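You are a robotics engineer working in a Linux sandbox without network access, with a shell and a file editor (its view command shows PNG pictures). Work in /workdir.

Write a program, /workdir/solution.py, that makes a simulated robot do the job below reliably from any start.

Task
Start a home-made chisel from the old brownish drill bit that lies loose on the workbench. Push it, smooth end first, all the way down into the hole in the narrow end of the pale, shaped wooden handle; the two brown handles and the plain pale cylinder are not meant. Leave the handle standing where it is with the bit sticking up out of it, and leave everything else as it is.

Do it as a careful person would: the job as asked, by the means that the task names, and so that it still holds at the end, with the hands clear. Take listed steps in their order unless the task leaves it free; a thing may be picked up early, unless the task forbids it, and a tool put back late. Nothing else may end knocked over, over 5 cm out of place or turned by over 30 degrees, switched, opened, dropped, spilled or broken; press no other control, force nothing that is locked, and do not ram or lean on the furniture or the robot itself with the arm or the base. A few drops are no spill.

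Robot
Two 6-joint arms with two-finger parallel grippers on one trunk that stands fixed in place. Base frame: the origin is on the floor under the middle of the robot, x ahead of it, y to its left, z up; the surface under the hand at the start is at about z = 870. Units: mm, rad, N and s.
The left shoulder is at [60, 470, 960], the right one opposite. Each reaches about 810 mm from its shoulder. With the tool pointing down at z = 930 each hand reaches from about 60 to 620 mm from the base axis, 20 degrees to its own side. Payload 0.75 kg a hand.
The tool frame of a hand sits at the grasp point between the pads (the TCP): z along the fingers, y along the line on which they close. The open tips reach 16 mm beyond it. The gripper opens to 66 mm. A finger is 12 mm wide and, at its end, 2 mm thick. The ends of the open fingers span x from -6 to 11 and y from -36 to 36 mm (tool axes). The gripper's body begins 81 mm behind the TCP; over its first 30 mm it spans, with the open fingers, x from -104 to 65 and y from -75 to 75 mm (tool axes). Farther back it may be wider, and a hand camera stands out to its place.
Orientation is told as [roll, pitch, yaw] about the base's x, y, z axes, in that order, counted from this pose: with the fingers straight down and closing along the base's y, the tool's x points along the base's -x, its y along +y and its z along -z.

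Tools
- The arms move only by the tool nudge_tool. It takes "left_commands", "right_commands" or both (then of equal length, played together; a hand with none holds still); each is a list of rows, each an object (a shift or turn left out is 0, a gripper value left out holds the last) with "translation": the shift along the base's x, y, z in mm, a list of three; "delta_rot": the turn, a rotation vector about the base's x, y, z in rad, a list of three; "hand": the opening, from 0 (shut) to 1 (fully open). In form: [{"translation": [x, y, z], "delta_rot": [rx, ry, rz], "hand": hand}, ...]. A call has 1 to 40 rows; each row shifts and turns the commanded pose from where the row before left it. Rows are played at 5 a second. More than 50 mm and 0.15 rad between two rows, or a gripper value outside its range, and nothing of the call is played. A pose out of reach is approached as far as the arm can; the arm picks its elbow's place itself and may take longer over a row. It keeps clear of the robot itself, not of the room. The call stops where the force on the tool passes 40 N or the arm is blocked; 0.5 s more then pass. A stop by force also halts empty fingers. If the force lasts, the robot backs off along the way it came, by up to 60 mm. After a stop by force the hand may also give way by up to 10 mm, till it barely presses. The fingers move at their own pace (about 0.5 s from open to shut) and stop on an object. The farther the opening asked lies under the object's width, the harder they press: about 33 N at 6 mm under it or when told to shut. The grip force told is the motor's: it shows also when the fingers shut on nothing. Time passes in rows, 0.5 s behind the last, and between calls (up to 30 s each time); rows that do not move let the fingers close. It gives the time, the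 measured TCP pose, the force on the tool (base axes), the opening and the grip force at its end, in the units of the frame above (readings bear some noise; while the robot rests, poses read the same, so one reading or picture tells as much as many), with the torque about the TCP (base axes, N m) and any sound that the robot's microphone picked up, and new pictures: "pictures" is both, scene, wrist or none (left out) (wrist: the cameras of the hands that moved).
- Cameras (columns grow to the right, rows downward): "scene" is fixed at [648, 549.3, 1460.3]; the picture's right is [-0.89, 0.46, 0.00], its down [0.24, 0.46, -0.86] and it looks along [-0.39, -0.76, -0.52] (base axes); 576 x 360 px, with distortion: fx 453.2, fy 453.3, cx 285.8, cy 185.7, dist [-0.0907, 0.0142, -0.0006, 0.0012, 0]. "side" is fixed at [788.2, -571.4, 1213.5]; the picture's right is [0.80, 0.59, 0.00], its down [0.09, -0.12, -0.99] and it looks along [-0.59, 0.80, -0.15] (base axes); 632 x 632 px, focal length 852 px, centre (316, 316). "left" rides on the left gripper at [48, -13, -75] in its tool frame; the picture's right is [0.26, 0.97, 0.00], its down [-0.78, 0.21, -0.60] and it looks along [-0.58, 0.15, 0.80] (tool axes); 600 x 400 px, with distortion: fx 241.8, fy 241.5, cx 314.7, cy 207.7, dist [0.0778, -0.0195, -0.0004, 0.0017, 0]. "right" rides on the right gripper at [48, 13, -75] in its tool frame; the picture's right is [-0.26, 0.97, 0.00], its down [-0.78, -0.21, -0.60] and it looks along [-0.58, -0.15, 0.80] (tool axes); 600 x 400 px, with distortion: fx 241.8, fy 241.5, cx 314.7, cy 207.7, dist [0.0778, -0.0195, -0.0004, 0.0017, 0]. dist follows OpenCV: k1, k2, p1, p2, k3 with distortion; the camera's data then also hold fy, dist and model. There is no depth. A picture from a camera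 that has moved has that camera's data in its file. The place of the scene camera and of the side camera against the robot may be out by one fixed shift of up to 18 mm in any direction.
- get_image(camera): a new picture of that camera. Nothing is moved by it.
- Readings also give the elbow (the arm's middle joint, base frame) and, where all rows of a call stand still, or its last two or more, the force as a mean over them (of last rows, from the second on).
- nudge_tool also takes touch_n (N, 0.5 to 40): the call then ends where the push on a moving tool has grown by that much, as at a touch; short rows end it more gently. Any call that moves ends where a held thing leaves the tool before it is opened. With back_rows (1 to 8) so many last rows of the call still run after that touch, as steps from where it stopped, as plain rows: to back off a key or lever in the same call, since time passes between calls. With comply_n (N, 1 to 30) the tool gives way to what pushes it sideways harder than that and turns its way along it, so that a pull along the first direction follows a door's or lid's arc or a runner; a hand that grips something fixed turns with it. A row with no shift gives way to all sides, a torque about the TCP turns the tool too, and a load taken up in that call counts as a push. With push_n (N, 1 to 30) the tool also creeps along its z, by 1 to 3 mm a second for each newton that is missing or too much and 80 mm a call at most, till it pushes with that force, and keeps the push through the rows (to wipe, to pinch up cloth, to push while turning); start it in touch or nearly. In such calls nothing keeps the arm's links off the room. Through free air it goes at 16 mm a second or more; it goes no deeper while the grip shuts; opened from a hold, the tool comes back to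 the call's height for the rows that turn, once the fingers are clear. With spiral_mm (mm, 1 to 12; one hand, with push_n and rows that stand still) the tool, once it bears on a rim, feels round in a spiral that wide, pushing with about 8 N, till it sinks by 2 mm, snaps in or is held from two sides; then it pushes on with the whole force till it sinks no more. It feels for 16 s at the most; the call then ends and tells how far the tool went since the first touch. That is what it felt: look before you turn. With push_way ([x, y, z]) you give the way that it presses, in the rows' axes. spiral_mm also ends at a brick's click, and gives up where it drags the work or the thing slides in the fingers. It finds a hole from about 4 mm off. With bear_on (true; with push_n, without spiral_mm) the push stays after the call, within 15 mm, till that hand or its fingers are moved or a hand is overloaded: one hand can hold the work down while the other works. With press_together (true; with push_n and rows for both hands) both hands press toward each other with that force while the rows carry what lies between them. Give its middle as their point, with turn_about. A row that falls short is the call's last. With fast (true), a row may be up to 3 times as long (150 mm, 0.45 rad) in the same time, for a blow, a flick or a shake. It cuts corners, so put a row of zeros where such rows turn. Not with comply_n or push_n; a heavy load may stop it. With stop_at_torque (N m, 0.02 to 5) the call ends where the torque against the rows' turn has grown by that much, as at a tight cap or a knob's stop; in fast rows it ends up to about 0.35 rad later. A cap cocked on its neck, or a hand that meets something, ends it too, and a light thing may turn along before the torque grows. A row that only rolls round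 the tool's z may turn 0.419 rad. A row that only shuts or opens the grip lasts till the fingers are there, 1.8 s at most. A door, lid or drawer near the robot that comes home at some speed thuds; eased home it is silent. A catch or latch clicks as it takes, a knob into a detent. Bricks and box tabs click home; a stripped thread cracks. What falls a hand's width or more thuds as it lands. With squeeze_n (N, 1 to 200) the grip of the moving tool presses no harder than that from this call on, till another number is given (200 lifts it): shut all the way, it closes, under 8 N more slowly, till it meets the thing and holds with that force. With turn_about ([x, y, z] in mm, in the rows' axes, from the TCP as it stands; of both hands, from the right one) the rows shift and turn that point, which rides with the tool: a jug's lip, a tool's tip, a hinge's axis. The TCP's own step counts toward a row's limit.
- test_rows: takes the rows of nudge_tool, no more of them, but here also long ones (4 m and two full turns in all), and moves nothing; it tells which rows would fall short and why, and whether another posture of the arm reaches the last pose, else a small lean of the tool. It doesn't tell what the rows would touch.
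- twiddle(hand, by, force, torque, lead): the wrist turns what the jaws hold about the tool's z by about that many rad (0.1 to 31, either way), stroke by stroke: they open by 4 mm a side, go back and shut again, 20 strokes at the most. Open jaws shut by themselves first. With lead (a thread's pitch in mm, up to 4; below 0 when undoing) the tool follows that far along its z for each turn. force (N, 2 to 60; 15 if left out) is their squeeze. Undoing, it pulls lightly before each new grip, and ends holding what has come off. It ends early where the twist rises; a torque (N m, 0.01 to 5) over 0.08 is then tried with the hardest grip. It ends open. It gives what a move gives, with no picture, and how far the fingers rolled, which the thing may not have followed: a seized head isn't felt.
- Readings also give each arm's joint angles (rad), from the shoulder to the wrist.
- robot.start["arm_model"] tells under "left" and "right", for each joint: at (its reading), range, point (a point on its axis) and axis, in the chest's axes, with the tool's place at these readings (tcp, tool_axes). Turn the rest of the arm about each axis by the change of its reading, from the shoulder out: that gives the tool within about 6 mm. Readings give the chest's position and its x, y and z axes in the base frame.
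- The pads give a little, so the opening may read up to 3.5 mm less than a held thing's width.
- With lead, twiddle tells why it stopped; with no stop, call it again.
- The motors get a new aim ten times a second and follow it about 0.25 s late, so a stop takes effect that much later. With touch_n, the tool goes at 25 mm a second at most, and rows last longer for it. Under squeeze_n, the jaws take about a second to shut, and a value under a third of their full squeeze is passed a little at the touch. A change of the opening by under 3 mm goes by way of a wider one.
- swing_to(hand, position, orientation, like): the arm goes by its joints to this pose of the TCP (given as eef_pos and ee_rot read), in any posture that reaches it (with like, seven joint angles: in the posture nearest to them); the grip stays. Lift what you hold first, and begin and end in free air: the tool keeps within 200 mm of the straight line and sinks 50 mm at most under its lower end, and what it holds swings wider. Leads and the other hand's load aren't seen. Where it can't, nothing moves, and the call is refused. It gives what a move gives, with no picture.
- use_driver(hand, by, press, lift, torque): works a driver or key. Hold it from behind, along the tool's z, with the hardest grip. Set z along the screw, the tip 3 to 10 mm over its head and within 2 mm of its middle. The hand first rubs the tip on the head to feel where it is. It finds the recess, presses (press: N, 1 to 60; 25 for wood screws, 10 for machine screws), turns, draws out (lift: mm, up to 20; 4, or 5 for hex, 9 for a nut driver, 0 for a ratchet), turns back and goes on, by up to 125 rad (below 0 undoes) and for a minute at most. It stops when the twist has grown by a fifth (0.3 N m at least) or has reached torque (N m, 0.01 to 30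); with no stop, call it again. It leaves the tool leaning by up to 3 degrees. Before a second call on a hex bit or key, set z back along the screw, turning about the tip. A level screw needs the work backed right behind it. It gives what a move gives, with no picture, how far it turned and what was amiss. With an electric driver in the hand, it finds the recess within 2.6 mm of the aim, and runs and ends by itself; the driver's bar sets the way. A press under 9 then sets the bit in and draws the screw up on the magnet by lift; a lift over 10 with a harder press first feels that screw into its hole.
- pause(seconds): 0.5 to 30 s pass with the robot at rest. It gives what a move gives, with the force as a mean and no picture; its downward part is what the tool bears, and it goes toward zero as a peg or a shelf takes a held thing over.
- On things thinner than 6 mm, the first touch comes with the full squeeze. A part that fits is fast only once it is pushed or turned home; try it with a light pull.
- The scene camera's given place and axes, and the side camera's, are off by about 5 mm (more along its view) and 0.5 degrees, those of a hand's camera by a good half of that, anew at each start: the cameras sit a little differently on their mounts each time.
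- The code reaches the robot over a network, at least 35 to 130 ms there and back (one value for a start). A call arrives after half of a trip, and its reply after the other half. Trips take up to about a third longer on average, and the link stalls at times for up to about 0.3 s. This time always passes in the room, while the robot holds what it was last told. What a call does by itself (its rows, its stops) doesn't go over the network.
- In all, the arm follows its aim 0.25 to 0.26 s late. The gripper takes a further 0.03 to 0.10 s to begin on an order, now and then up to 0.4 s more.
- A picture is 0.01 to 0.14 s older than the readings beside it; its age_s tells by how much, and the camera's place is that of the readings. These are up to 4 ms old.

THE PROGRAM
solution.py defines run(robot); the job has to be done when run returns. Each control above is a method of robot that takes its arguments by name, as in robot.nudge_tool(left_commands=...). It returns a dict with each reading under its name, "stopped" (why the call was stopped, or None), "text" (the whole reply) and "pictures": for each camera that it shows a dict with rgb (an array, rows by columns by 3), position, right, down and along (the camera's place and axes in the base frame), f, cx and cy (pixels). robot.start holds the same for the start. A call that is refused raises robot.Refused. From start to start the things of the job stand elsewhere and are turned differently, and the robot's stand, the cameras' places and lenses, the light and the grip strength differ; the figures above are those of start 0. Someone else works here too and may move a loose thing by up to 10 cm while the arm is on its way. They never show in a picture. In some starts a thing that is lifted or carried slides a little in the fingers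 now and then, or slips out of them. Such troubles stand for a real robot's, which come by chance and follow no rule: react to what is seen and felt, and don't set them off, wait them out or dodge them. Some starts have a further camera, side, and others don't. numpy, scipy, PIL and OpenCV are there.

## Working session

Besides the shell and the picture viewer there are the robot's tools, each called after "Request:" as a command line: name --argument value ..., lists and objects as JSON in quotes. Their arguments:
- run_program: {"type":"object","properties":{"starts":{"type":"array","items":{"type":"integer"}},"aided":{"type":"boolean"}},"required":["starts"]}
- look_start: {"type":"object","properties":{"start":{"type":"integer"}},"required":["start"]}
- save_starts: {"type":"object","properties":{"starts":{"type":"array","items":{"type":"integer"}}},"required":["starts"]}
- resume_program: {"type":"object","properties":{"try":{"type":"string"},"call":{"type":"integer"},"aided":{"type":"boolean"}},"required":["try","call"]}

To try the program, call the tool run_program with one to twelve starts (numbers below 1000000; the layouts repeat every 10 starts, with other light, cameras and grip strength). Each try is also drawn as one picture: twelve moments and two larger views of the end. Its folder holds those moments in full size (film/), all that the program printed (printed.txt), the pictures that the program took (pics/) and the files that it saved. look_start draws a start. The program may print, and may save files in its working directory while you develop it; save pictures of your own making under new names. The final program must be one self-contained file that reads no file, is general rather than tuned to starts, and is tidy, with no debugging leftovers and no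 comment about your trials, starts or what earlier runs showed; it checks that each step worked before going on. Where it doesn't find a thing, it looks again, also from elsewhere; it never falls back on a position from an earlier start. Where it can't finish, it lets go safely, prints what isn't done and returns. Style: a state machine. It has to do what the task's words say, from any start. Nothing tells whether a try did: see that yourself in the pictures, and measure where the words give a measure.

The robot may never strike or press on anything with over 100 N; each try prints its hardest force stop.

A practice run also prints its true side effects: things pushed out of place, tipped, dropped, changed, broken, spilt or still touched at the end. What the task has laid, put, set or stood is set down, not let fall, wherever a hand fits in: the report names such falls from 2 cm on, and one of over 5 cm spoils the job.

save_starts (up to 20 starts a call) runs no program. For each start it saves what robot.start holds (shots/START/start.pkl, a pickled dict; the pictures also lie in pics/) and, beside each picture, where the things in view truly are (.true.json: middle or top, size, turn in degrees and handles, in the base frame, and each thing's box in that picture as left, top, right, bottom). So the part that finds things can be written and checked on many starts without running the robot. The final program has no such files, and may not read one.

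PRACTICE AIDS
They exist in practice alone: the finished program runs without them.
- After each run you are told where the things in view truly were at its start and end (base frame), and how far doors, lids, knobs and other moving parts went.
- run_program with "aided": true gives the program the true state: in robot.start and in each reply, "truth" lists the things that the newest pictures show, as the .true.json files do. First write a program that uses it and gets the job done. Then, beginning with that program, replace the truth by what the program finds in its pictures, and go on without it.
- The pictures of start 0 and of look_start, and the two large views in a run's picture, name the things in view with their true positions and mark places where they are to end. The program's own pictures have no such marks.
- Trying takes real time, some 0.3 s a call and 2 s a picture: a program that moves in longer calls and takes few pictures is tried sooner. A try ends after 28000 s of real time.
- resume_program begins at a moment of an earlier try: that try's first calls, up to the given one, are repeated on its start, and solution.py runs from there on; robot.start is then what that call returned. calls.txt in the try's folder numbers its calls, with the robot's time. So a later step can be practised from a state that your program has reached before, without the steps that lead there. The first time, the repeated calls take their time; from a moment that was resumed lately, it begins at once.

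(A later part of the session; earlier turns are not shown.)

View /workdir/view/all_scene.png

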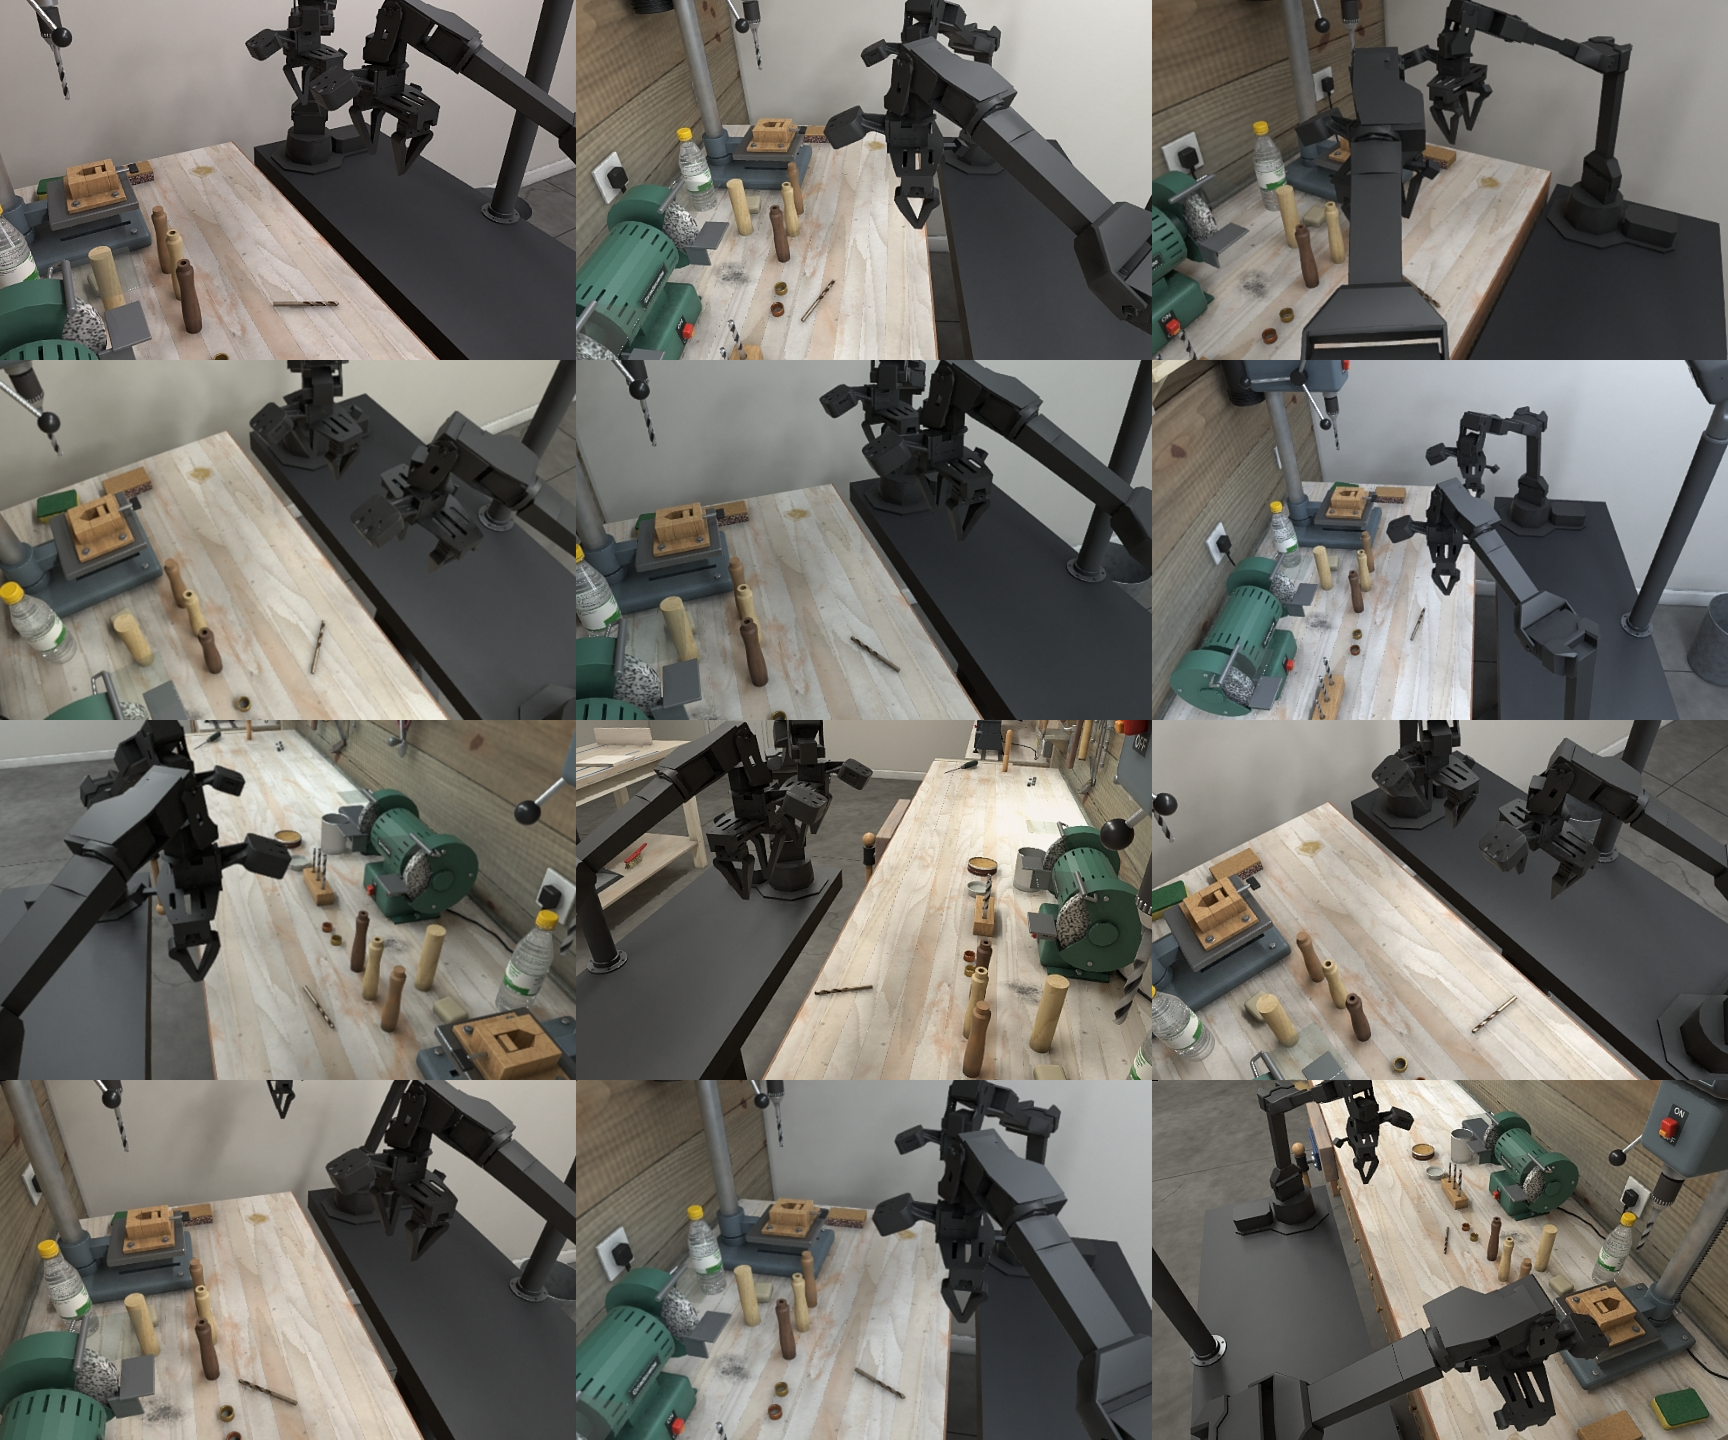

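View /workdir/view/all_left.png

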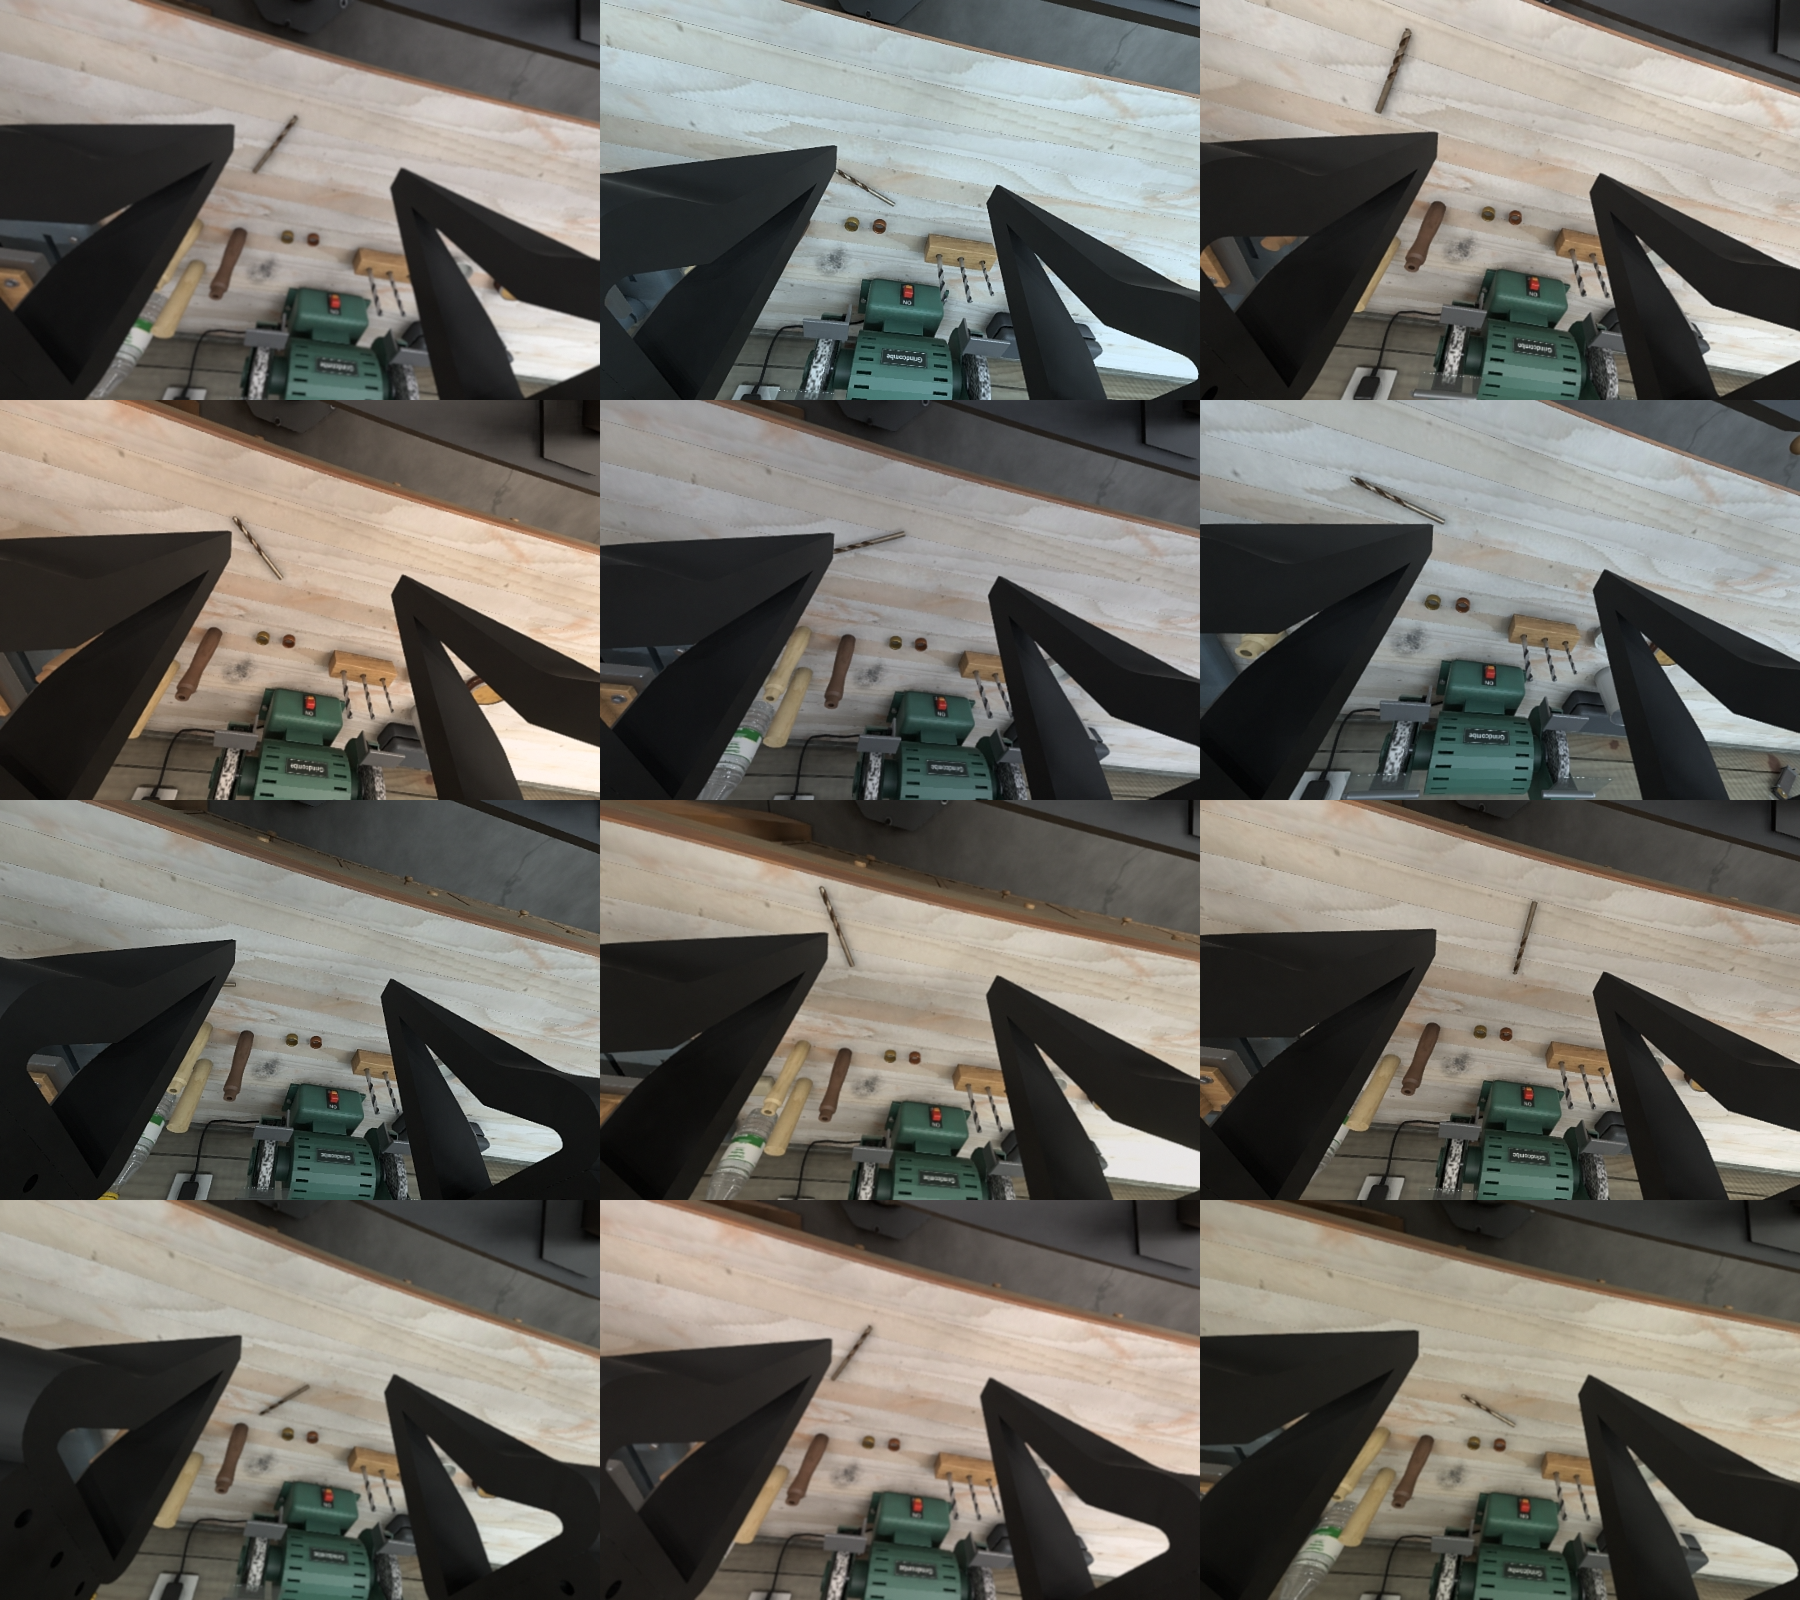

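```bash
cd /workdir; mkdir -p dev; cat > dev/kin.py <<'E'
import numpy as np, cv2, math, pickle, json
from scipy.spatial.transform import Rotation
from scipy.optimize import least_squares
np.set_printoptions(precision=2, suppress=True, linewidth=200)
DOWN = np.diag([-1.0, 1.0, -1.0])
def unit(v):
    v=np.asarray(v,float); return v/np.linalg.norm(v)
def rot(v): return cv2.Rodrigues(np.asarray(v,float))[0]
def rotvec(R): return Rotation.from_matrix(R).as_rotvec()
def from_rpy(r): return Rotation.from_euler('xyz',r).as_matrix()@DOWN
def to_rpy(R): return Rotation.from_matrix(R@DOWN).as_euler('xyz')
J=[0,1,3,4,5,6]
class Chain:
    def __init__(s,start,side):
        m=start['arm_model'][side]
        C=np.array(start['chest axes']).T; c=np.array(start['chest position'])
        s.at=np.array(m['at'])[J]; s.range=np.array(m['range'])[J]
        s.pt=np.array(m['point'])[J]@C.T+c
        s.ax=np.array([unit(a) for a in np.array(m['axis'])[J]@C.T])
        s.p0=C@np.array(m['tcp'])+c
        s.R0=Rotation.from_matrix(C@np.array(m['tool_axes']).T).as_matrix()
    def fk(s,q,full=False):
        R=np.eye(3); t=np.zeros(3); pts=[];axs=[]
        for i in range(6):
            pts.append(R@s.pt[i]+t); axs.append(R@s.ax[i])
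            Ri=rot(s.ax[i]*(q[i]-s.at[i]))
            t=t+R@(s.pt[i]-Ri@s.pt[i]); R=R@Ri
        p=R@s.p0+t
        if full: return p,R@s.R0,np.array(pts),np.array(axs)
        return p,R@s.R0
    def jac(s,q):
        p,R,pts,axs=s.fk(q,True)
        return p,R,np.vstack([np.cross(axs,p-pts).T,axs.T])
    def ik(s,p,R,q,n=60):
        q=np.array(q,float)
        for _ in range(n):
            pc,Rc,Jm=s.jac(q)
            e=np.r_[p-pc,200*rotvec(R@Rc.T)]
            if np.linalg.norm(e)<0.01: break
            Jm[3:]*=200
            dq=np.linalg.solve(Jm.T@Jm+4*np.eye(6),Jm.T@e)
            q=np.clip(q+dq*min(1,0.4/np.abs(dq).max()),s.range[:,0],s.range[:,1])
        return q,np.linalg.norm(e)
def tool_R(az,pitch_down,flip=True):
    """tool z at azimuth az, pitch_down below horizontal; flip: tool +x up"""
    z=np.array([math.cos(az)*math.cos(pitch_down),math.sin(az)*math.cos(pitch_down),-math.sin(pitch_down)])
    x=np.array([math.cos(az)*math.sin(pitch_down),math.sin(az)*math.sin(pitch_down),math.cos(pitch_down)])
    if not flip: x=-x
    return np.column_stack([x,np.cross(z,x),z])
E
cat > dev/t1.py <<'E'
from kin import *
st=pickle.load(open('../shots/0/start.pkl','rb'))
rng=np.random.default_rng(0)
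for side,azs in (('left',(-60,-45,-30,-20,-10,0)),('right',(60,40,25,15,0))):
    c=Chain(st,side)
    print(side,c.fk(np.zeros(6),True))
    for tgt in ((505,-50),(605,-50)):
      for pd in (0,20):
        for az in azs:
            R=tool_R(np.radians(az),np.radians(pd))
            sols=[]
            for k in range(12):
                q0=c.at.copy(); q0[3:]=rng.uniform(-2.5,2.5,3)*[1,.5,1]
                q,e=c.ik(np.array([*tgt,1100.]),R,q0)
                if e<0.5 and not any(np.abs(q-s).max()<0.05 for s in sols): sols.append(q)
            print(tgt,pd,az,[np.degrees(s).round().astype(int).tolist() for s in sols])
E
cd dev; python3 t1.py
```

```text
left (array([ 119.65,  469.79, 1759.66]), array([[ 1.,  0., -0.],
       [-0.,  1.,  0.],
       [ 0., -0.,  1.]]), array([[  60.1 ,  469.8 ,  912.  ],
       [  60.1 ,  469.8 ,  960.  ],
       [ 119.68,  469.82, 1260.04],
       [ 119.58,  469.79, 1459.94],
       [ 119.67,  469.77, 1559.95],
       [ 119.66,  469.85, 1664.66]]), array([[ 0.,  0., -1.],
       [-0.,  1.,  0.],
       [-0.,  1., -0.],
       [ 0., -0., -1.],
       [ 0.,  1., -0.],
       [ 0., -0., -1.]]))
(505, -50) 0 -60 [[45, 30, 77, -42, -23, -141], [45, 30, 77, 138, 23, 39]]
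(505, -50) 0 -45 [[51, 30, 78, 20, -19, 161], [51, 30, 78, -160, 19, -19]]
(505, -50) 0 -30 [[57, 33, 73, -118, 31, -58], [57, 33, 73, 62, -31, 122]]
(505, -50) 0 -20 [[60, 37, 66, -104, 42, -71], [60, 37, 66, 76, -42, 109]]
(505, -50) 0 -10 [[63, 43, 55, -96, 53, -80], [63, 43, 55, 84, -53, 99]]
(505, -50) 0 0 [[65, 53, 36, 90, -65, 89], [65, 53, 36, -90, 65, -91]]
(505, -50) 20 -60 [[46, 30, 64, 41, 21, 136], [46, 30, 64, -139, -21, -44]]
(505, -50) 20 -45 [[51, 29, 66, -21, 16, -158], [51, 29, 66, 159, -16, 22]]
(505, -50) 20 -30 [[56, 32, 60, -54, 31, -121], [56, 32, 60, 126, -31, 59]]
(505, -50) 20 -20 [[60, 37, 52, -59, 44, -114], [59, 37, 52, 121, -44, 66]]
(505, -50) 20 -10 [[62, 45, 37, 119, -58, 67], [62, 45, 37, -61, 58, -113]]
(505, -50) 20 0 []
(605, -50) 0 -60 [[38, 49, 44, 97, 22, 83], [38, 49, 44, -83, -22, -97]]
(605, -50) 0 -45 [[43, 45, 50, -18, -6, -162], [43, 45, 50, 162, 6, 18]]
(605, -50) 0 -30 [[48, 48, 46, -101, 19, -79], [48, 48, 46, 79, -19, 101]]
(605, -50) 0 -20 [[52, 53, 35, 92, -32, 87], [52, 53, 35, -88, 32, -93]]
(605, -50) 0 -10 []
(605, -50) 0 0 []
(605, -50) 20 -60 []
(605, -50) 20 -45 []
(605, -50) 20 -30 []
(605, -50) 20 -20 []
(605, -50) 20 -10 []
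(605, -50) 20 0 []
right (array([ 119.65, -470.16, 1759.74]), array([[ 1., -0., -0.],
       [ 0.,  1.,  0.],
       [ 0., -0.,  1.]]), array([[  60.1 , -470.2 ,  911.9 ],
       [  60.1 , -470.2 ,  960.  ],
       [ 119.67, -470.13, 1260.03],
       [ 119.71, -470.16, 1459.96],
       [ 119.72, -470.13, 1560.02],
       [ 119.75, -470.2 , 1664.73]]), array([[ 0.,  0.,  1.],
       [-0.,  1.,  0.],
       [-0.,  1., -0.],
       [ 0., -0.,  1.],
       [-0.,  1., -0.],
       [-0.,  0.,  1.]]))
(505, -50) 0 60 [[36, 19, 96, 133, 34, 42], [36, 19, 96, -47, -34, -138]]
(505, -50) 0 40 [[45, 17, 99, -169, 26, -10], [45, 17, 99, 11, -26, 170]]
(505, -50) 0 25 [[52, 19, 95, -129, 36, -45], [52, 19, 95, 51, -36, 135]]
(505, -50) 0 15 [[56, 22, 90, 66, -45, 122], [56, 22, 90, -114, 46, -58]]
(505, -50) 0 0 [[60, 30, 78, -100, 61, -70], [60, 30, 78, 80, -61, 110]]
(505, -50) 20 60 [[36, 16, 86, 68, 24, 106], [36, 16, 86, -112, -24, -75]]
(505, -50) 20 40 [[45, 14, 89, 147, -8, 34], [45, 14, 89, -33, 8, -146]]
(505, -50) 20 25 [[51, 17, 85, -69, 26, -104], [51, 17, 85, 111, -26, 76]]
(505, -50) 20 15 [[55, 20, 80, 109, -39, 81], [55, 20, 80, -71, 39, -99]]
(505, -50) 20 0 [[59, 28, 67, -70, 59, -96], [59, 28, 67, 110, -59, 84]]
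(605, -50) 0 60 [[29, 34, 70, 112, 34, 64], [29, 34, 70, -68, -34, -117]]
(605, -50) 0 40 [[37, 30, 77, 169, 18, 10], [37, 30, 77, -11, -18, -170]]
(605, -50) 0 25 [[43, 31, 75, 48, -24, 134], [43, 31, 75, -132, 24, -46]]
(605, -50) 0 15 [[46, 34, 70, -112, 34, -64], [46, 34, 70, 68, -34, 116]]
(605, -50) 0 0 [[51, 43, 55, -96, 51, -80], [51, 43, 55, 84, -51, 100]]
(605, -50) 20 60 [[30, 35, 56, 55, 35, 119], [30, 35, 56, -125, -35, -61]]
(605, -50) 20 40 [[37, 30, 64, -169, -16, -12], [37, 30, 64, 11, 16, 168]]
(605, -50) 20 25 [[42, 31, 62, 136, -24, 47], [42, 31, 62, -44, 24, -133]]
(605, -50) 20 15 [[46, 35, 56, -55, 36, -119], [46, 35, 56, 125, -36, 61]]
(605, -50) 20 0 [[50, 45, 38, -60, 56, -114], [50, 45, 38, 120, -56, 66]]
```

```bash
cd /workdir; cat > dev/e1.py <<'E'
import time
def run(robot):
    st=robot.start
    c=Chain(st,'left')
    def show(tag,r):
        print(tag,r['time'],r['left_eef_pos'],r['left_ee_rot'],r['left_contact_force'],r['left_joint angles'],r['left_opening'],r['stopped'])
    show('start',st)
    def mv(t=(0,0,0),w=(0,0,0),n=1,still=0,**k):
        rows=[{'translation':[float(x)/n for x in t],'delta_rot':[float(x)/n for x in w]} for _ in range(n)]+[{'translation':[0,0,0]}]*still
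        r=robot.nudge_tool(left_commands=rows,**k); show(str(t),r); return r
    r=mv(); print(r['text']); print(list(r))
    mv()
    for ax in range(3):
        for sg in (1,-1):
            for i in range(6):
                t=[0,0,0]; t[ax]=2*sg
                mv(t)
    r=mv((60,0,-100),n=6,pictures='both')
    mv(); 
    r=robot.pause(seconds=2); show('pause',r)
    r=mv((0,0,-80),n=6,pictures='wrist')
    print(r['text'])
    r=robot.get_image(camera='left'); print(r['text'], list(r))
    r=robot.test_rows(left_commands=[{'translation':[500,0,0]}]); print(r['text'], list(r))
E
cat dev/kin.py dev/e1.py > solution.py
```

```text
(no output)
```

Request:
run_program --starts '[0]' --aided true

```text
start 0: the program ran to its end; ended at 40 s after 44 calls; force stops 0; side effects: none; picture: runs/002_start0/film.png
truly, at the start (base frame, mm): old drill bit middle [371.0, 70.0, 874.0], turned -27.0 degrees; ash chisel handle bore top [555.0, -50.0, 970.0], turned -90.0 degrees; cherry chisel handle middle [560.0, -130.0, 940.0], turned -90.0 degrees; walnut chisel handle middle [560.0, 30.0, 940.0], turned -90.0 degrees; ash chisel handle middle [555.0, -50.0, 940.0], turned -90.0 degrees; brass ferrule middle [545.0, 120.0, 877.0], turned -90.0 degrees; copper ferrule middle [540.0, 170.0, 877.0], turned -90.0 degrees; right eye shield middle [670.0, 115.0, 1099.0], turned to -0.0 degrees (shut 0.0, open 70.0); boring jig thumbscrew middle [581.0, -310.0, 1004.0], turned to 0.0 degrees (shut 0.0, open 900.0); thick drill bit middle [565.0, 288.0, 939.0], turned 124.0 degrees; medium drill bit middle [565.0, 330.0, 936.0], turned 93.0 degrees; boring jig shoe middle [637.0, -310.0, 1004.0], slid to 0.0 (shut 0.0, open 5.0)
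truly, at the end (base frame, mm): old drill bit middle [371.0, 70.0, 874.0], turned -27.0 degrees; ash chisel handle bore top [555.0, -50.0, 970.0], turned -90.0 degrees; brass ferrule middle [545.0, 120.0, 877.0], turned -90.0 degrees; copper ferrule middle [540.0, 170.0, 877.0], turned -90.0 degrees; walnut chisel handle middle [560.0, 30.0, 940.0], turned -90.0 degrees; ash chisel handle middle [555.0, -50.0, 940.0], turned -90.0 degrees; thick drill bit middle [565.0, 288.0, 939.0], turned 124.0 degrees; drill bit block middle [565.0, 330.0, 888.0], turned -90.0 degrees; cherry chisel handle middle [560.0, -130.0, 940.0], turned -90.0 degrees; right eye shield middle [670.0, 115.0, 1099.0], turned to -0.0 degrees (shut 0.0, open 70.0); spare handle blank middle [670.0, -50.0, 940.0], turned -90.0 degrees; grinder switch middle [676.0, 250.0, 908.0], turned to -15.0 degrees (shut -15.0, open 15.0); boring jig thumbscrew middle [581.0, -310.0, 1004.0], turned to 0.0 degrees (shut 0.0, open 900.0); glue dish middle [550.0, 470.0, 881.0], turned -90.0 degrees; foam wax pad middle [680.0, -135.0, 883.0]; boring jig shoe middle [637.0, -310.0, 1004.0], slid to 0.0 (shut 0.0, open 5.0)
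truly, parts that move: right eye shield turns from 0 (shut) to 70 (open) degrees: -0 at the start, -0 to -0 on the way, -0 at the end; boring jig thumbscrew turns from 0 (shut) to 900 (open) degrees: 0 at the start, 0 to 0 on the way, 0 at the end; boring jig shoe slides from 0 (shut) to 5 (open) mm: 0 at the start, 0 to 0 on the way, 0 at the end; grinder switch turns from -15 (shut) to 15 (open) degrees: -15 at the start, -15 to -15 on the way, -15 at the end
1170.8] [0.003, 0.0, 0.002] [-12.4, 22.0, -22.0] [1.045, 0.354, 0.0, 0.693, -0.002, 2.096, 1.045] 65.9 None
[0, 0, -2] 28.0 [270.7, 107.1, 1170.8] [0.003, 0.0, 0.002] [-0.2, 0.2, 3.0] [1.045, 0.354, 0.0, 0.693, -0.002, 2.096, 1.045] 65.9 None
[0, 0, -2] 28.8 [271.2, 105.7, 1163.6] [0.012, 0.005, 0.002] [9.0, -13.9, 14.3] [1.045, 0.356, 0.0, 0.719, -0.002, 2.082, 1.045] 65.9 None
[0, 0, -2] 29.7 [271.4, 105.3, 1162.3] [0.014, 0.007, 0.002] [4.8, -7.6, 8.5] [1.045, 0.354, 0.0, 0.724, -0.002, 2.077, 1.045] 65.9 None
[0, 0, -2] 30.5 [272.3, 103.9, 1157.4] [0.019, 0.009, 0.002] [11.7, -16.8, 15.6] [1.045, 0.354, 0.0, 0.744, -0.002, 2.063, 1.045] 65.9 None
[0, 0, -2] 31.3 [272.8, 103.3, 1153.9] [0.023, 0.011, 0.002] [11.5, -19.5, 16.0] [1.045, 0.354, 0.0, 0.757, -0.002, 2.054, 1.045] 65.9 None
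[0, 0, -2] 32.1 [273.0, 102.5, 1149.2] [0.028, 0.014, 0.002] [13.3, -22.0, 16.5] [1.045, 0.354, 0.0, 0.775, -0.002, 2.044, 1.045] 65.9 None
(60, 0, -100) 34.0 [329.1, 105.7, 1060.2] [0.005, 0.0, 0.0] [4.3, -6.7, 8.0] [0.935, 0.34, 0.0, 1.107, -0.002, 1.698, 0.934] 65.9 None
(0, 0, 0) 34.8 [329.6, 105.8, 1059.6] [0.005, 0.0, -0.002] [3.4, -6.1, 8.1] [0.934, 0.34, 0.0, 1.108, -0.002, 1.696, 0.932] 65.9 None
pause 37.4 [329.6, 106.2, 1058.8] [0.005, 0.002, 0.0] [2.5, -4.7, 5.7] [0.934, 0.34, 0.0, 1.11, -0.002, 1.696, 0.932] 65.9 None
(0, 0, -80) 39.3 [329.5, 108.4, 977.9] [0.009, 0.003, -0.002] [5.6, -8.2, 5.7] [0.93, 0.34, 0.0, 1.381, -0.002, 1.429, 0.929] 65.9 None
time: 39.3
left_eef_pos: [329.5, 108.4, 977.9]
left_ee_rot: [0.009, 0.003, -0.002]
left_contact_force: [5.6, -8.2, 5.7]
left_ft_torque: [0.37, 0.19, -0.02]
left_opening: 65.9
left_finger_force: 0.0
left_joint angles: [0.93, 0.34, 0.0, 1.381, -0.002, 1.429, 0.929]
left_elbow: [154.3, 343.2, 1220.5]
right_eef_pos: [266.4, -115.8, 1155.0]
right_ee_rot: [-0.012, 0.007, 0.0]
right_contact_force: [0.0, 0.5, 0.9]
right_ft_torque: [-0.01, 0.01, 0.02]
right_opening: 65.8
right_finger_force: 0.1
right_joint angles: [1.044, 0.276, 0.0, 0.874, 0.0, 2.007, 1.042]
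right_elbow: [130.7, -350.8, 1229.4]
left joints allow a turn about the tool's z of: [3.84, -2.094]
chest position: [0.1, -0.2, 960.0]
chest axes: [[1.0, 0.0, 0.0], [0.0, 1.0, 0.0], [0.0, 0.0, 1.0]]
taken ['stopped', 'text', 'taken', 'truth', 'pictures']
left hand would fall short: row 1 (row 1: the arm is stretched; short by 335.0 mm and 0.0 rad; no clear posture reaches the last pose from here) ['stopped', 'text', 'left hand would fall short', 'truth', 'pictures']
```

```bash
cd /workdir; ls runs/002_start0 runs/002_start0/pics; cut -c1-200 runs/002_start0/printed.txt | sed -n '1,4p;22,62p'; head -c 600 runs/002_start0/calls.txt
```

```text
runs/002_start0:
calls.txt
film
film.png
pics
printed.txt
solution.py

runs/002_start0/pics:
000_left.json
000_left.png
000_right.json
000_right.png
000_scene.json
000_scene.png
000_side.json
000_side.png
044_left.json
044_left.png
044_scene.json
044_scene.png
047_left.json
047_left.png
049_left.json
049_left.png
start 0.0 [270.9, 105.3, 1155.5] [0.009, 0.005, 0.0] [-0.1, 0.7, -0.6] [1.045, 0.328, 0.0, 0.792, 0.002, 2.032, 1.045] 65.9 None
(0, 0, 0) 0.9 [271.1, 105.4, 1155.6] [0.009, 0.005, 0.0] [-4.7, 9.1, -9.3] [1.045, 0.33, 0.0, 0.792, 0.0, 2.032, 1.045] 65.9 None
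time: 0.9
left_eef_pos: [271.1, 105.4, 1155.6]
left joints allow a turn about the tool's z of: [4.014, -1.92]
chest position: [0.1, -0.2, 960.0]
chest axes: [[1.0, 0.0, 0.0], [0.0, 1.0, 0.0], [0.0, 0.0, 1.0]]
['stopped', 'text', 'time', 'left_eef_pos', 'left_ee_rot', 'left_contact_force', 'left_mean force', 'left_ft_torque', 'left_opening', 'left_finger_force', 'left_joint angles', 'left_elbow', 'right_eef
(0, 0, 0) 1.9 [271.1, 105.4, 1155.7] [0.009, 0.003, 0.0] [-4.6, 8.1, -8.3] [1.047, 0.33, 0.0, 0.791, 0.0, 2.032, 1.045] 65.9 None
[2, 0, 0] 2.7 [271.2, 105.5, 1155.8] [0.009, 0.003, 0.0] [-8.5, 12.4, -12.6] [1.045, 0.33, 0.0, 0.791, 0.0, 2.032, 1.045] 65.9 None
[2, 0, 0] 3.5 [272.7, 106.2, 1156.2] [0.007, 0.003, 0.0] [-11.2, 18.6, -17.6] [1.042, 0.33, 0.0, 0.789, 0.0, 2.032, 1.04] 65.9 None
[2, 0, 0] 4.3 [273.5, 106.8, 1158.2] [0.003, 0.0, 0.0] [-11.5, 18.3, -16.5] [1.04, 0.33, 0.0, 0.78, 0.0, 2.035, 1.038] 65.9 None
[2, 0, 0] 5.2 [276.2, 106.6, 1158.7] [0.003, 0.0, -0.002] [-14.1, 21.1, -19.4] [1.035, 0.339, 0.0, 0.764, 0.0, 2.042, 1.031] 65.9 None
[2, 0, 0] 6.0 [277.7, 106.7, 1159.2] [0.003, 0.0, -0.002] [-13.5, 21.2, -20.5] [1.031, 0.344, 0.0, 0.754, 0.0, 2.047, 1.03] 65.9 None
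[2, 0, 0] 6.9 [279.2, 106.5, 1159.3] [0.003, 0.002, -0.002] [-14.3, 21.8, -20.1] [1.028, 0.349, 0.0, 0.745, 0.0, 2.053, 1.026] 65.9 None
[-2, 0, 0] 7.7 [279.3, 106.5, 1159.4] [0.003, 0.002, -0.002] [-11.5, 17.2, -15.3] [1.028, 0.351, 0.0, 0.744, 0.0, 2.053, 1.026] 65.9 None
[-2, 0, 0] 8.5 [279.3, 106.4, 1159.4] [0.003, 0.002, 0.0] [1.1, 0.3, 3.0] [1.028, 0.351, 0.0, 0.744, 0.0, 2.053, 1.026] 65.9 None
[-2, 0, 0] 9.3 [277.5, 105.7, 1157.7] [0.009, 0.004, 0.0] [8.5, -11.3, 13.4] [1.033, 0.351, 0.0, 0.749, 0.0, 2.053, 1.031] 65.9 None
[-2, 0, 0] 10.2 [276.8, 104.7, 1153.2] [0.018, 0.009, 0.0] [10.0, -15.5, 15.2] [1.035, 0.351, 0.0, 0.766, 0.0, 2.044, 1.035] 65.9 None
[-2, 0, 0] 11.0 [275.1, 103.8, 1151.2] [0.021, 0.011, 0.002] [12.0, -19.0, 16.3] [1.04, 0.351, 0.0, 0.773, 0.0, 2.042, 1.04] 65.9 None
[-2, 0, 0] 11.9 [273.9, 103.0, 1149.1] [0.024, 0.012, 0.002] [13.0, -21.1, 16.4] [1.044, 0.351, 0.0, 0.782, 0.0, 2.039, 1.044] 65.9 None
[0, 2, 0] 12.8 [274.0, 102.9, 1147.1] [0.028, 0.016, 0.002] [13.6, -23.9, 17.7] [1.044, 0.349, 0.0, 0.791, 0.0, 2.035, 1.044] 65.9 None
[0, 2, 0] 13.6 [273.1, 104.6, 1146.7] [0.031, 0.016, 0.002] [13.1, -25.4, 18.2] [1.044, 0.342, 0.0, 0.805, 0.0, 2.03, 1.044] 65.9 None
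[0, 2, 0] 14.4 [272.1, 106.4, 1146.9] [0.031, 0.016, 0.002] [14.8, -24.9, 17.8] [1.044, 0.332, 0.0, 0.82, 0.0, 2.025, 1.044] 65.9 None
[0, 2, 0] 15.3 [271.6, 108.4, 1146.8] [0.031, 0.017, 0.0] [13.1, -24.8, 16.7] [1.042, 0.323, 0.0, 0.834, 0.0, 2.021, 1.04] 65.9 None
[0, 2, 0] 16.2 [271.8, 110.7, 1147.0] [0.029, 0.016, 0.0] [13.3, -23.6, 17.4] [1.038, 0.311, 0.0, 0.85, 0.0, 2.014, 1.037] 65.9 None
[0, 2, 0] 17.0 [272.8, 112.8, 1148.0] [0.029, 0.016, 0.0] [14.1, -23.0, 17.8] [1.035, 0.305, 0.0, 0.855, -0.002, 2.014, 1.031] 65.9 None
[0, -2, 0] 17.8 [272.8, 112.9, 1148.1] [0.029, 0.016, 0.0] [2.1, -4.1, -1.6] [1.033, 0.305, 0.0, 0.855, -0.002, 2.014, 1.031] 65.9 None
[0, -2, 0] 18.6 [272.8, 112.9, 1148.9] [0.025, 0.014, 0.0] [-3.7, 6.1, -10.8] [1.035, 0.305, 0.0, 0.852, -0.002, 2.014, 1.033] 65.9 None
[0, -2, 0] 19.5 [271.9, 111.7, 1151.2] [0.019, 0.01, 0.0] [-5.6, 12.4, -14.9] [1.037, 0.305, 0.0, 0.843, -0.002, 2.014, 1.037] 65.9 None
[0, -2, 0] 20.3 [271.3, 111.0, 1155.1] [0.01, 0.005, 0.002] [-8.6, 15.8, -16.7] [1.038, 0.305, 0.0, 0.829, -0.002, 2.019, 1.038] 65.9 None
[0, -2, 0] 21.4 [270.9, 110.2, 1159.0] [0.003, 0.0, 0.002] [-12.0, 21.0, -18.7] [1.042, 0.307, 0.0, 0.813, -0.002, 2.025, 1.042] 65.9 None
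[0, -2, 0] 22.2 [271.5, 108.7, 1158.5] [0.003, 0.0, 0.002] [-11.9, 21.7, -19.6] [1.042, 0.316, 0.0, 0.801, -0.002, 2.03, 1.042] 65.9 None
[0, 0, 2] 23.0 [270.7, 107.5, 1160.0] [0.003, 0.0, 0.002] [-12.3, 22.4, -20.2] [1.044, 0.323, 0.0, 0.785, -0.002, 2.037, 1.044] 65.9 None
[0, 0, 2] 23.9 [269.9, 108.5, 1161.6] [0.005, 0.002, 0.002] [-11.3, 21.1, -19.7] [1.045, 0.323, 0.0, 0.778, -0.002, 2.046, 1.045] 65.9 None
[0, 0, 2] 24.7 [269.9, 108.7, 1164.1] [0.003, 0.0, 0.002] [-11.6, 21.9, -20.0] [1.045, 0.328, 0.0, 0.763, -0.002, 2.056, 1.045] 65.9 None
[0, 0, 2] 25.5 [270.2, 108.4, 1167.8] [0.003, 0.0, 0.002] [-12.6, 21.5, -19.5] [1.045, 0.339, 0.0, 0.73, -0.002, 2.077, 1.045] 65.9 None
[0, 0, 2] 26.3 [270.4, 107.6, 1169.1] [0.003, 0.0, 0.002] [-12.7, 22.7, -20.8] [1.045, 0.349, 0.0, 0.709, -0.002, 2.089, 1.045] 65.9 None
[0, 0, 2] 27.2 [270.7, 107.2, 1170.8] [0.003, 0.0, 0.002] [-12.4, 22.0, -22.0] [1.045, 0.354, 0.0, 0.693, -0.002, 2.096, 1.045] 65.9 None
[0, 0, -2] 28.0 [270.7, 107.1, 1170.8] [0.003, 0.0, 0.002] [-0.2, 0.2, 3.0] [1.045, 0.354, 0.0, 0.693, -0.002, 2.096, 1.045] 65.9 None
[0, 0, -2] 28.8 [271.2, 105.7, 1163.6] [0.012, 0.005, 0.002] [9.0, -13.9, 14.3] [1.045, 0.356, 0.0, 0.719, -0.002, 2.082, 1.045] 65.9 None
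[0, 0, -2] 29.7 [271.4, 105.3, 1162.3] [0.014, 0.007, 0.002] [4.8, -7.6, 8.5] [1.045, 0.354, 0.0, 0.724, -0.002, 2.077, 1.045] 65.9 None
[0, 0, -2] 30.5 [272.3, 103.9, 1157.4] [0.019, 0.009, 0.002] [11.7, -16.8, 15.6] [1.045, 0.354, 0.0, 0.744, -0.002, 2.063, 1.045] 65.9 None
[0, 0, -2] 31.3 [272.8, 103.3, 1153.9] [0.023, 0.011, 0.002] [11.5, -19.5, 16.0] [1.045, 0.354, 0.0, 0.757, -0.002, 2.054, 1.045] 65.9 None
[0, 0, -2] 32.1 [273.0, 102.5, 1149.2] [0.028, 0.014, 0.002] [13.3, -22.0, 16.5] [1.045, 0.354, 0.0, 0.775, -0.002, 2.044, 1.045] 65.9 None
1 0.9 s nudge_tool
2 1.9 s nudge_tool
3 2.7 s nudge_tool
4 3.5 s nudge_tool
5 4.3 s nudge_tool
6 5.2 s nudge_tool
7 6.0 s nudge_tool
8 6.9 s nudge_tool
9 7.7 s nudge_tool
10 8.5 s nudge_tool
11 9.3 s nudge_tool
12 10.2 s nudge_tool
13 11.0 s nudge_tool
14 11.9 s nudge_tool
15 12.8 s nudge_tool
16 13.6 s nudge_tool
17 14.4 s nudge_tool
18 15.3 s nudge_tool
19 16.2 s nudge_tool
20 17.0 s nudge_tool
21 17.8 s nudge_tool
22 18.6 s nudge_tool
23 19.5 s nudge_tool
24 20.3 s nudge_tool
25 21.4 s nudge_tool
26 22.2 s nudge_tool
27 23.0 s nudge_tool
28 23.9 s nudge_tool
29 24.7 s nudge_tool
30 25.5 s n
```

```bash
cd /workdir; cat > dev/rec.py <<'E'
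class Rec:
    """development: logs every call"""
    def __init__(s,robot):
        s._r=robot; s.start=robot.start; s.Refused=robot.Refused; s.log=[('start',{},robot.start,None)]; s.tag=None
    def __getattr__(s,n):
        f=getattr(s._r,n)
        def g(**k):
            r=f(**k); s.log.append((n,k,dict(r),s.tag)); return r
        return g
    def save(s): pickle.dump(s.log,open('log.pkl','wb'))
class Arm0:
    def __init__(s,robot,side):
        s.robot=robot; s.side=side; s.c=Chain(robot.start,side); s.read(robot.start)
        s.cp,s.cR=s.p.copy(),s.R.copy(); s.cq=s.c.ik(s.cp,s.cR,s.q)[0]
    def read(s,r):
        k=s.side; s.r=r
        s.p=np.array(r[k+'_eef_pos']); s.R=from_rpy(r[k+'_ee_rot']); s.q=np.array(r[k+'_joint angles'])[J]
        s.F=np.array(r[k+'_contact_force']); s.open=r[k+'_opening']
    def rows(s,qs,hand=None):
        out=[]
        for q in qs:
            p,R=s.c.fk(q)
            row={'translation':(p-s.cp).tolist(),'delta_rot':rotvec(R@s.cR.T).tolist()}
            if hand is not None: row['hand']=hand
            out.append(row); s.cp,s.cR,s.cq=p,R,np.array(q)
        return out
    def goq(s,q,n=None,hand=None,still=0,**k):
        if n is None:
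            n=1
            while True:
                P=[s.c.fk(s.cq+(q-s.cq)*i/n) for i in range(n+1)]
                if all(np.linalg.norm(a[0]-b[0])<25 and np.linalg.norm(rotvec(a[1]@b[1].T))<0.12 for a,b in zip(P,P[1:])) and np.abs(q-s.cq).max()/n<0.14: break
                n+=1
        q0=s.cq.copy()
        qs=[q0+(q-q0)*i/n for i in range(1,n+1)]+[q]*still
        while qs:
            part,qs=qs[:40],qs[40:]
            s.robot.tag=(s.side,np.array(part[-1]))
            r=s.robot.nudge_tool(**{s.side+'_commands':s.rows(part,hand)},**k); s.read(r)
            if r['stopped']: print('STOPPED',r['stopped'])
        return r
    def go(s,p,R,seed=None,**k):
        q,e=s.c.ik(np.array(p,float),R,s.cq if seed is None else seed)
        if e>0.5: print('IK err',e)
        r=s.goq(q,**k); s.show('go'); return r
    def show(s,t=''):
        print(t,s.side,s.r['time'],'p',s.p,'perr',s.p-s.cp,'qerr mrad',1000*(s.q-s.cq),'F',s.F,'open',s.open)
E
cat > dev/e2.py <<'E'
def run(robot):
    robot=Rec(robot)
    try: body(robot)
    finally: robot.save()
def body(robot):
    L=Arm0(robot,'left'); Rr=Arm0(robot,'right')
    Rr.go([330,-330,1150],DOWN)
    # look at bit
    R=tool_R(np.radians(-27),np.radians(90))
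    L.go([360,75,1000],R,pictures='both')
    L.go([360,75,940],R,pictures='both')
    L.go([360,75,1150],R)
    R=tool_R(np.radians(-30),0)
    L.go([480,-10,1150],R,seed=np.radians([50,30,70,70,-25,110]),pictures='both')
    L.go([545,-45,1110],R,pictures='both')
    q0=L.cq.copy()
    for j in range(6):
        for d in (10,20,30,40,30,20,10,0,-10,-20,-30,-40,-30,-20,-10,0):
            q=q0.copy(); q[j]+=d/1000*(0.75 if j<2 else 1); L.goq(q,n=1)
            L.show(f'j{j} {d}')
    R=tool_R(np.radians(45),np.radians(70),flip=False)
    Rr.go([440,-165,1090],R,pictures='both')
E
cat dev/kin.py dev/rec.py dev/e2.py > solution.py
```

```text
(no output)
```

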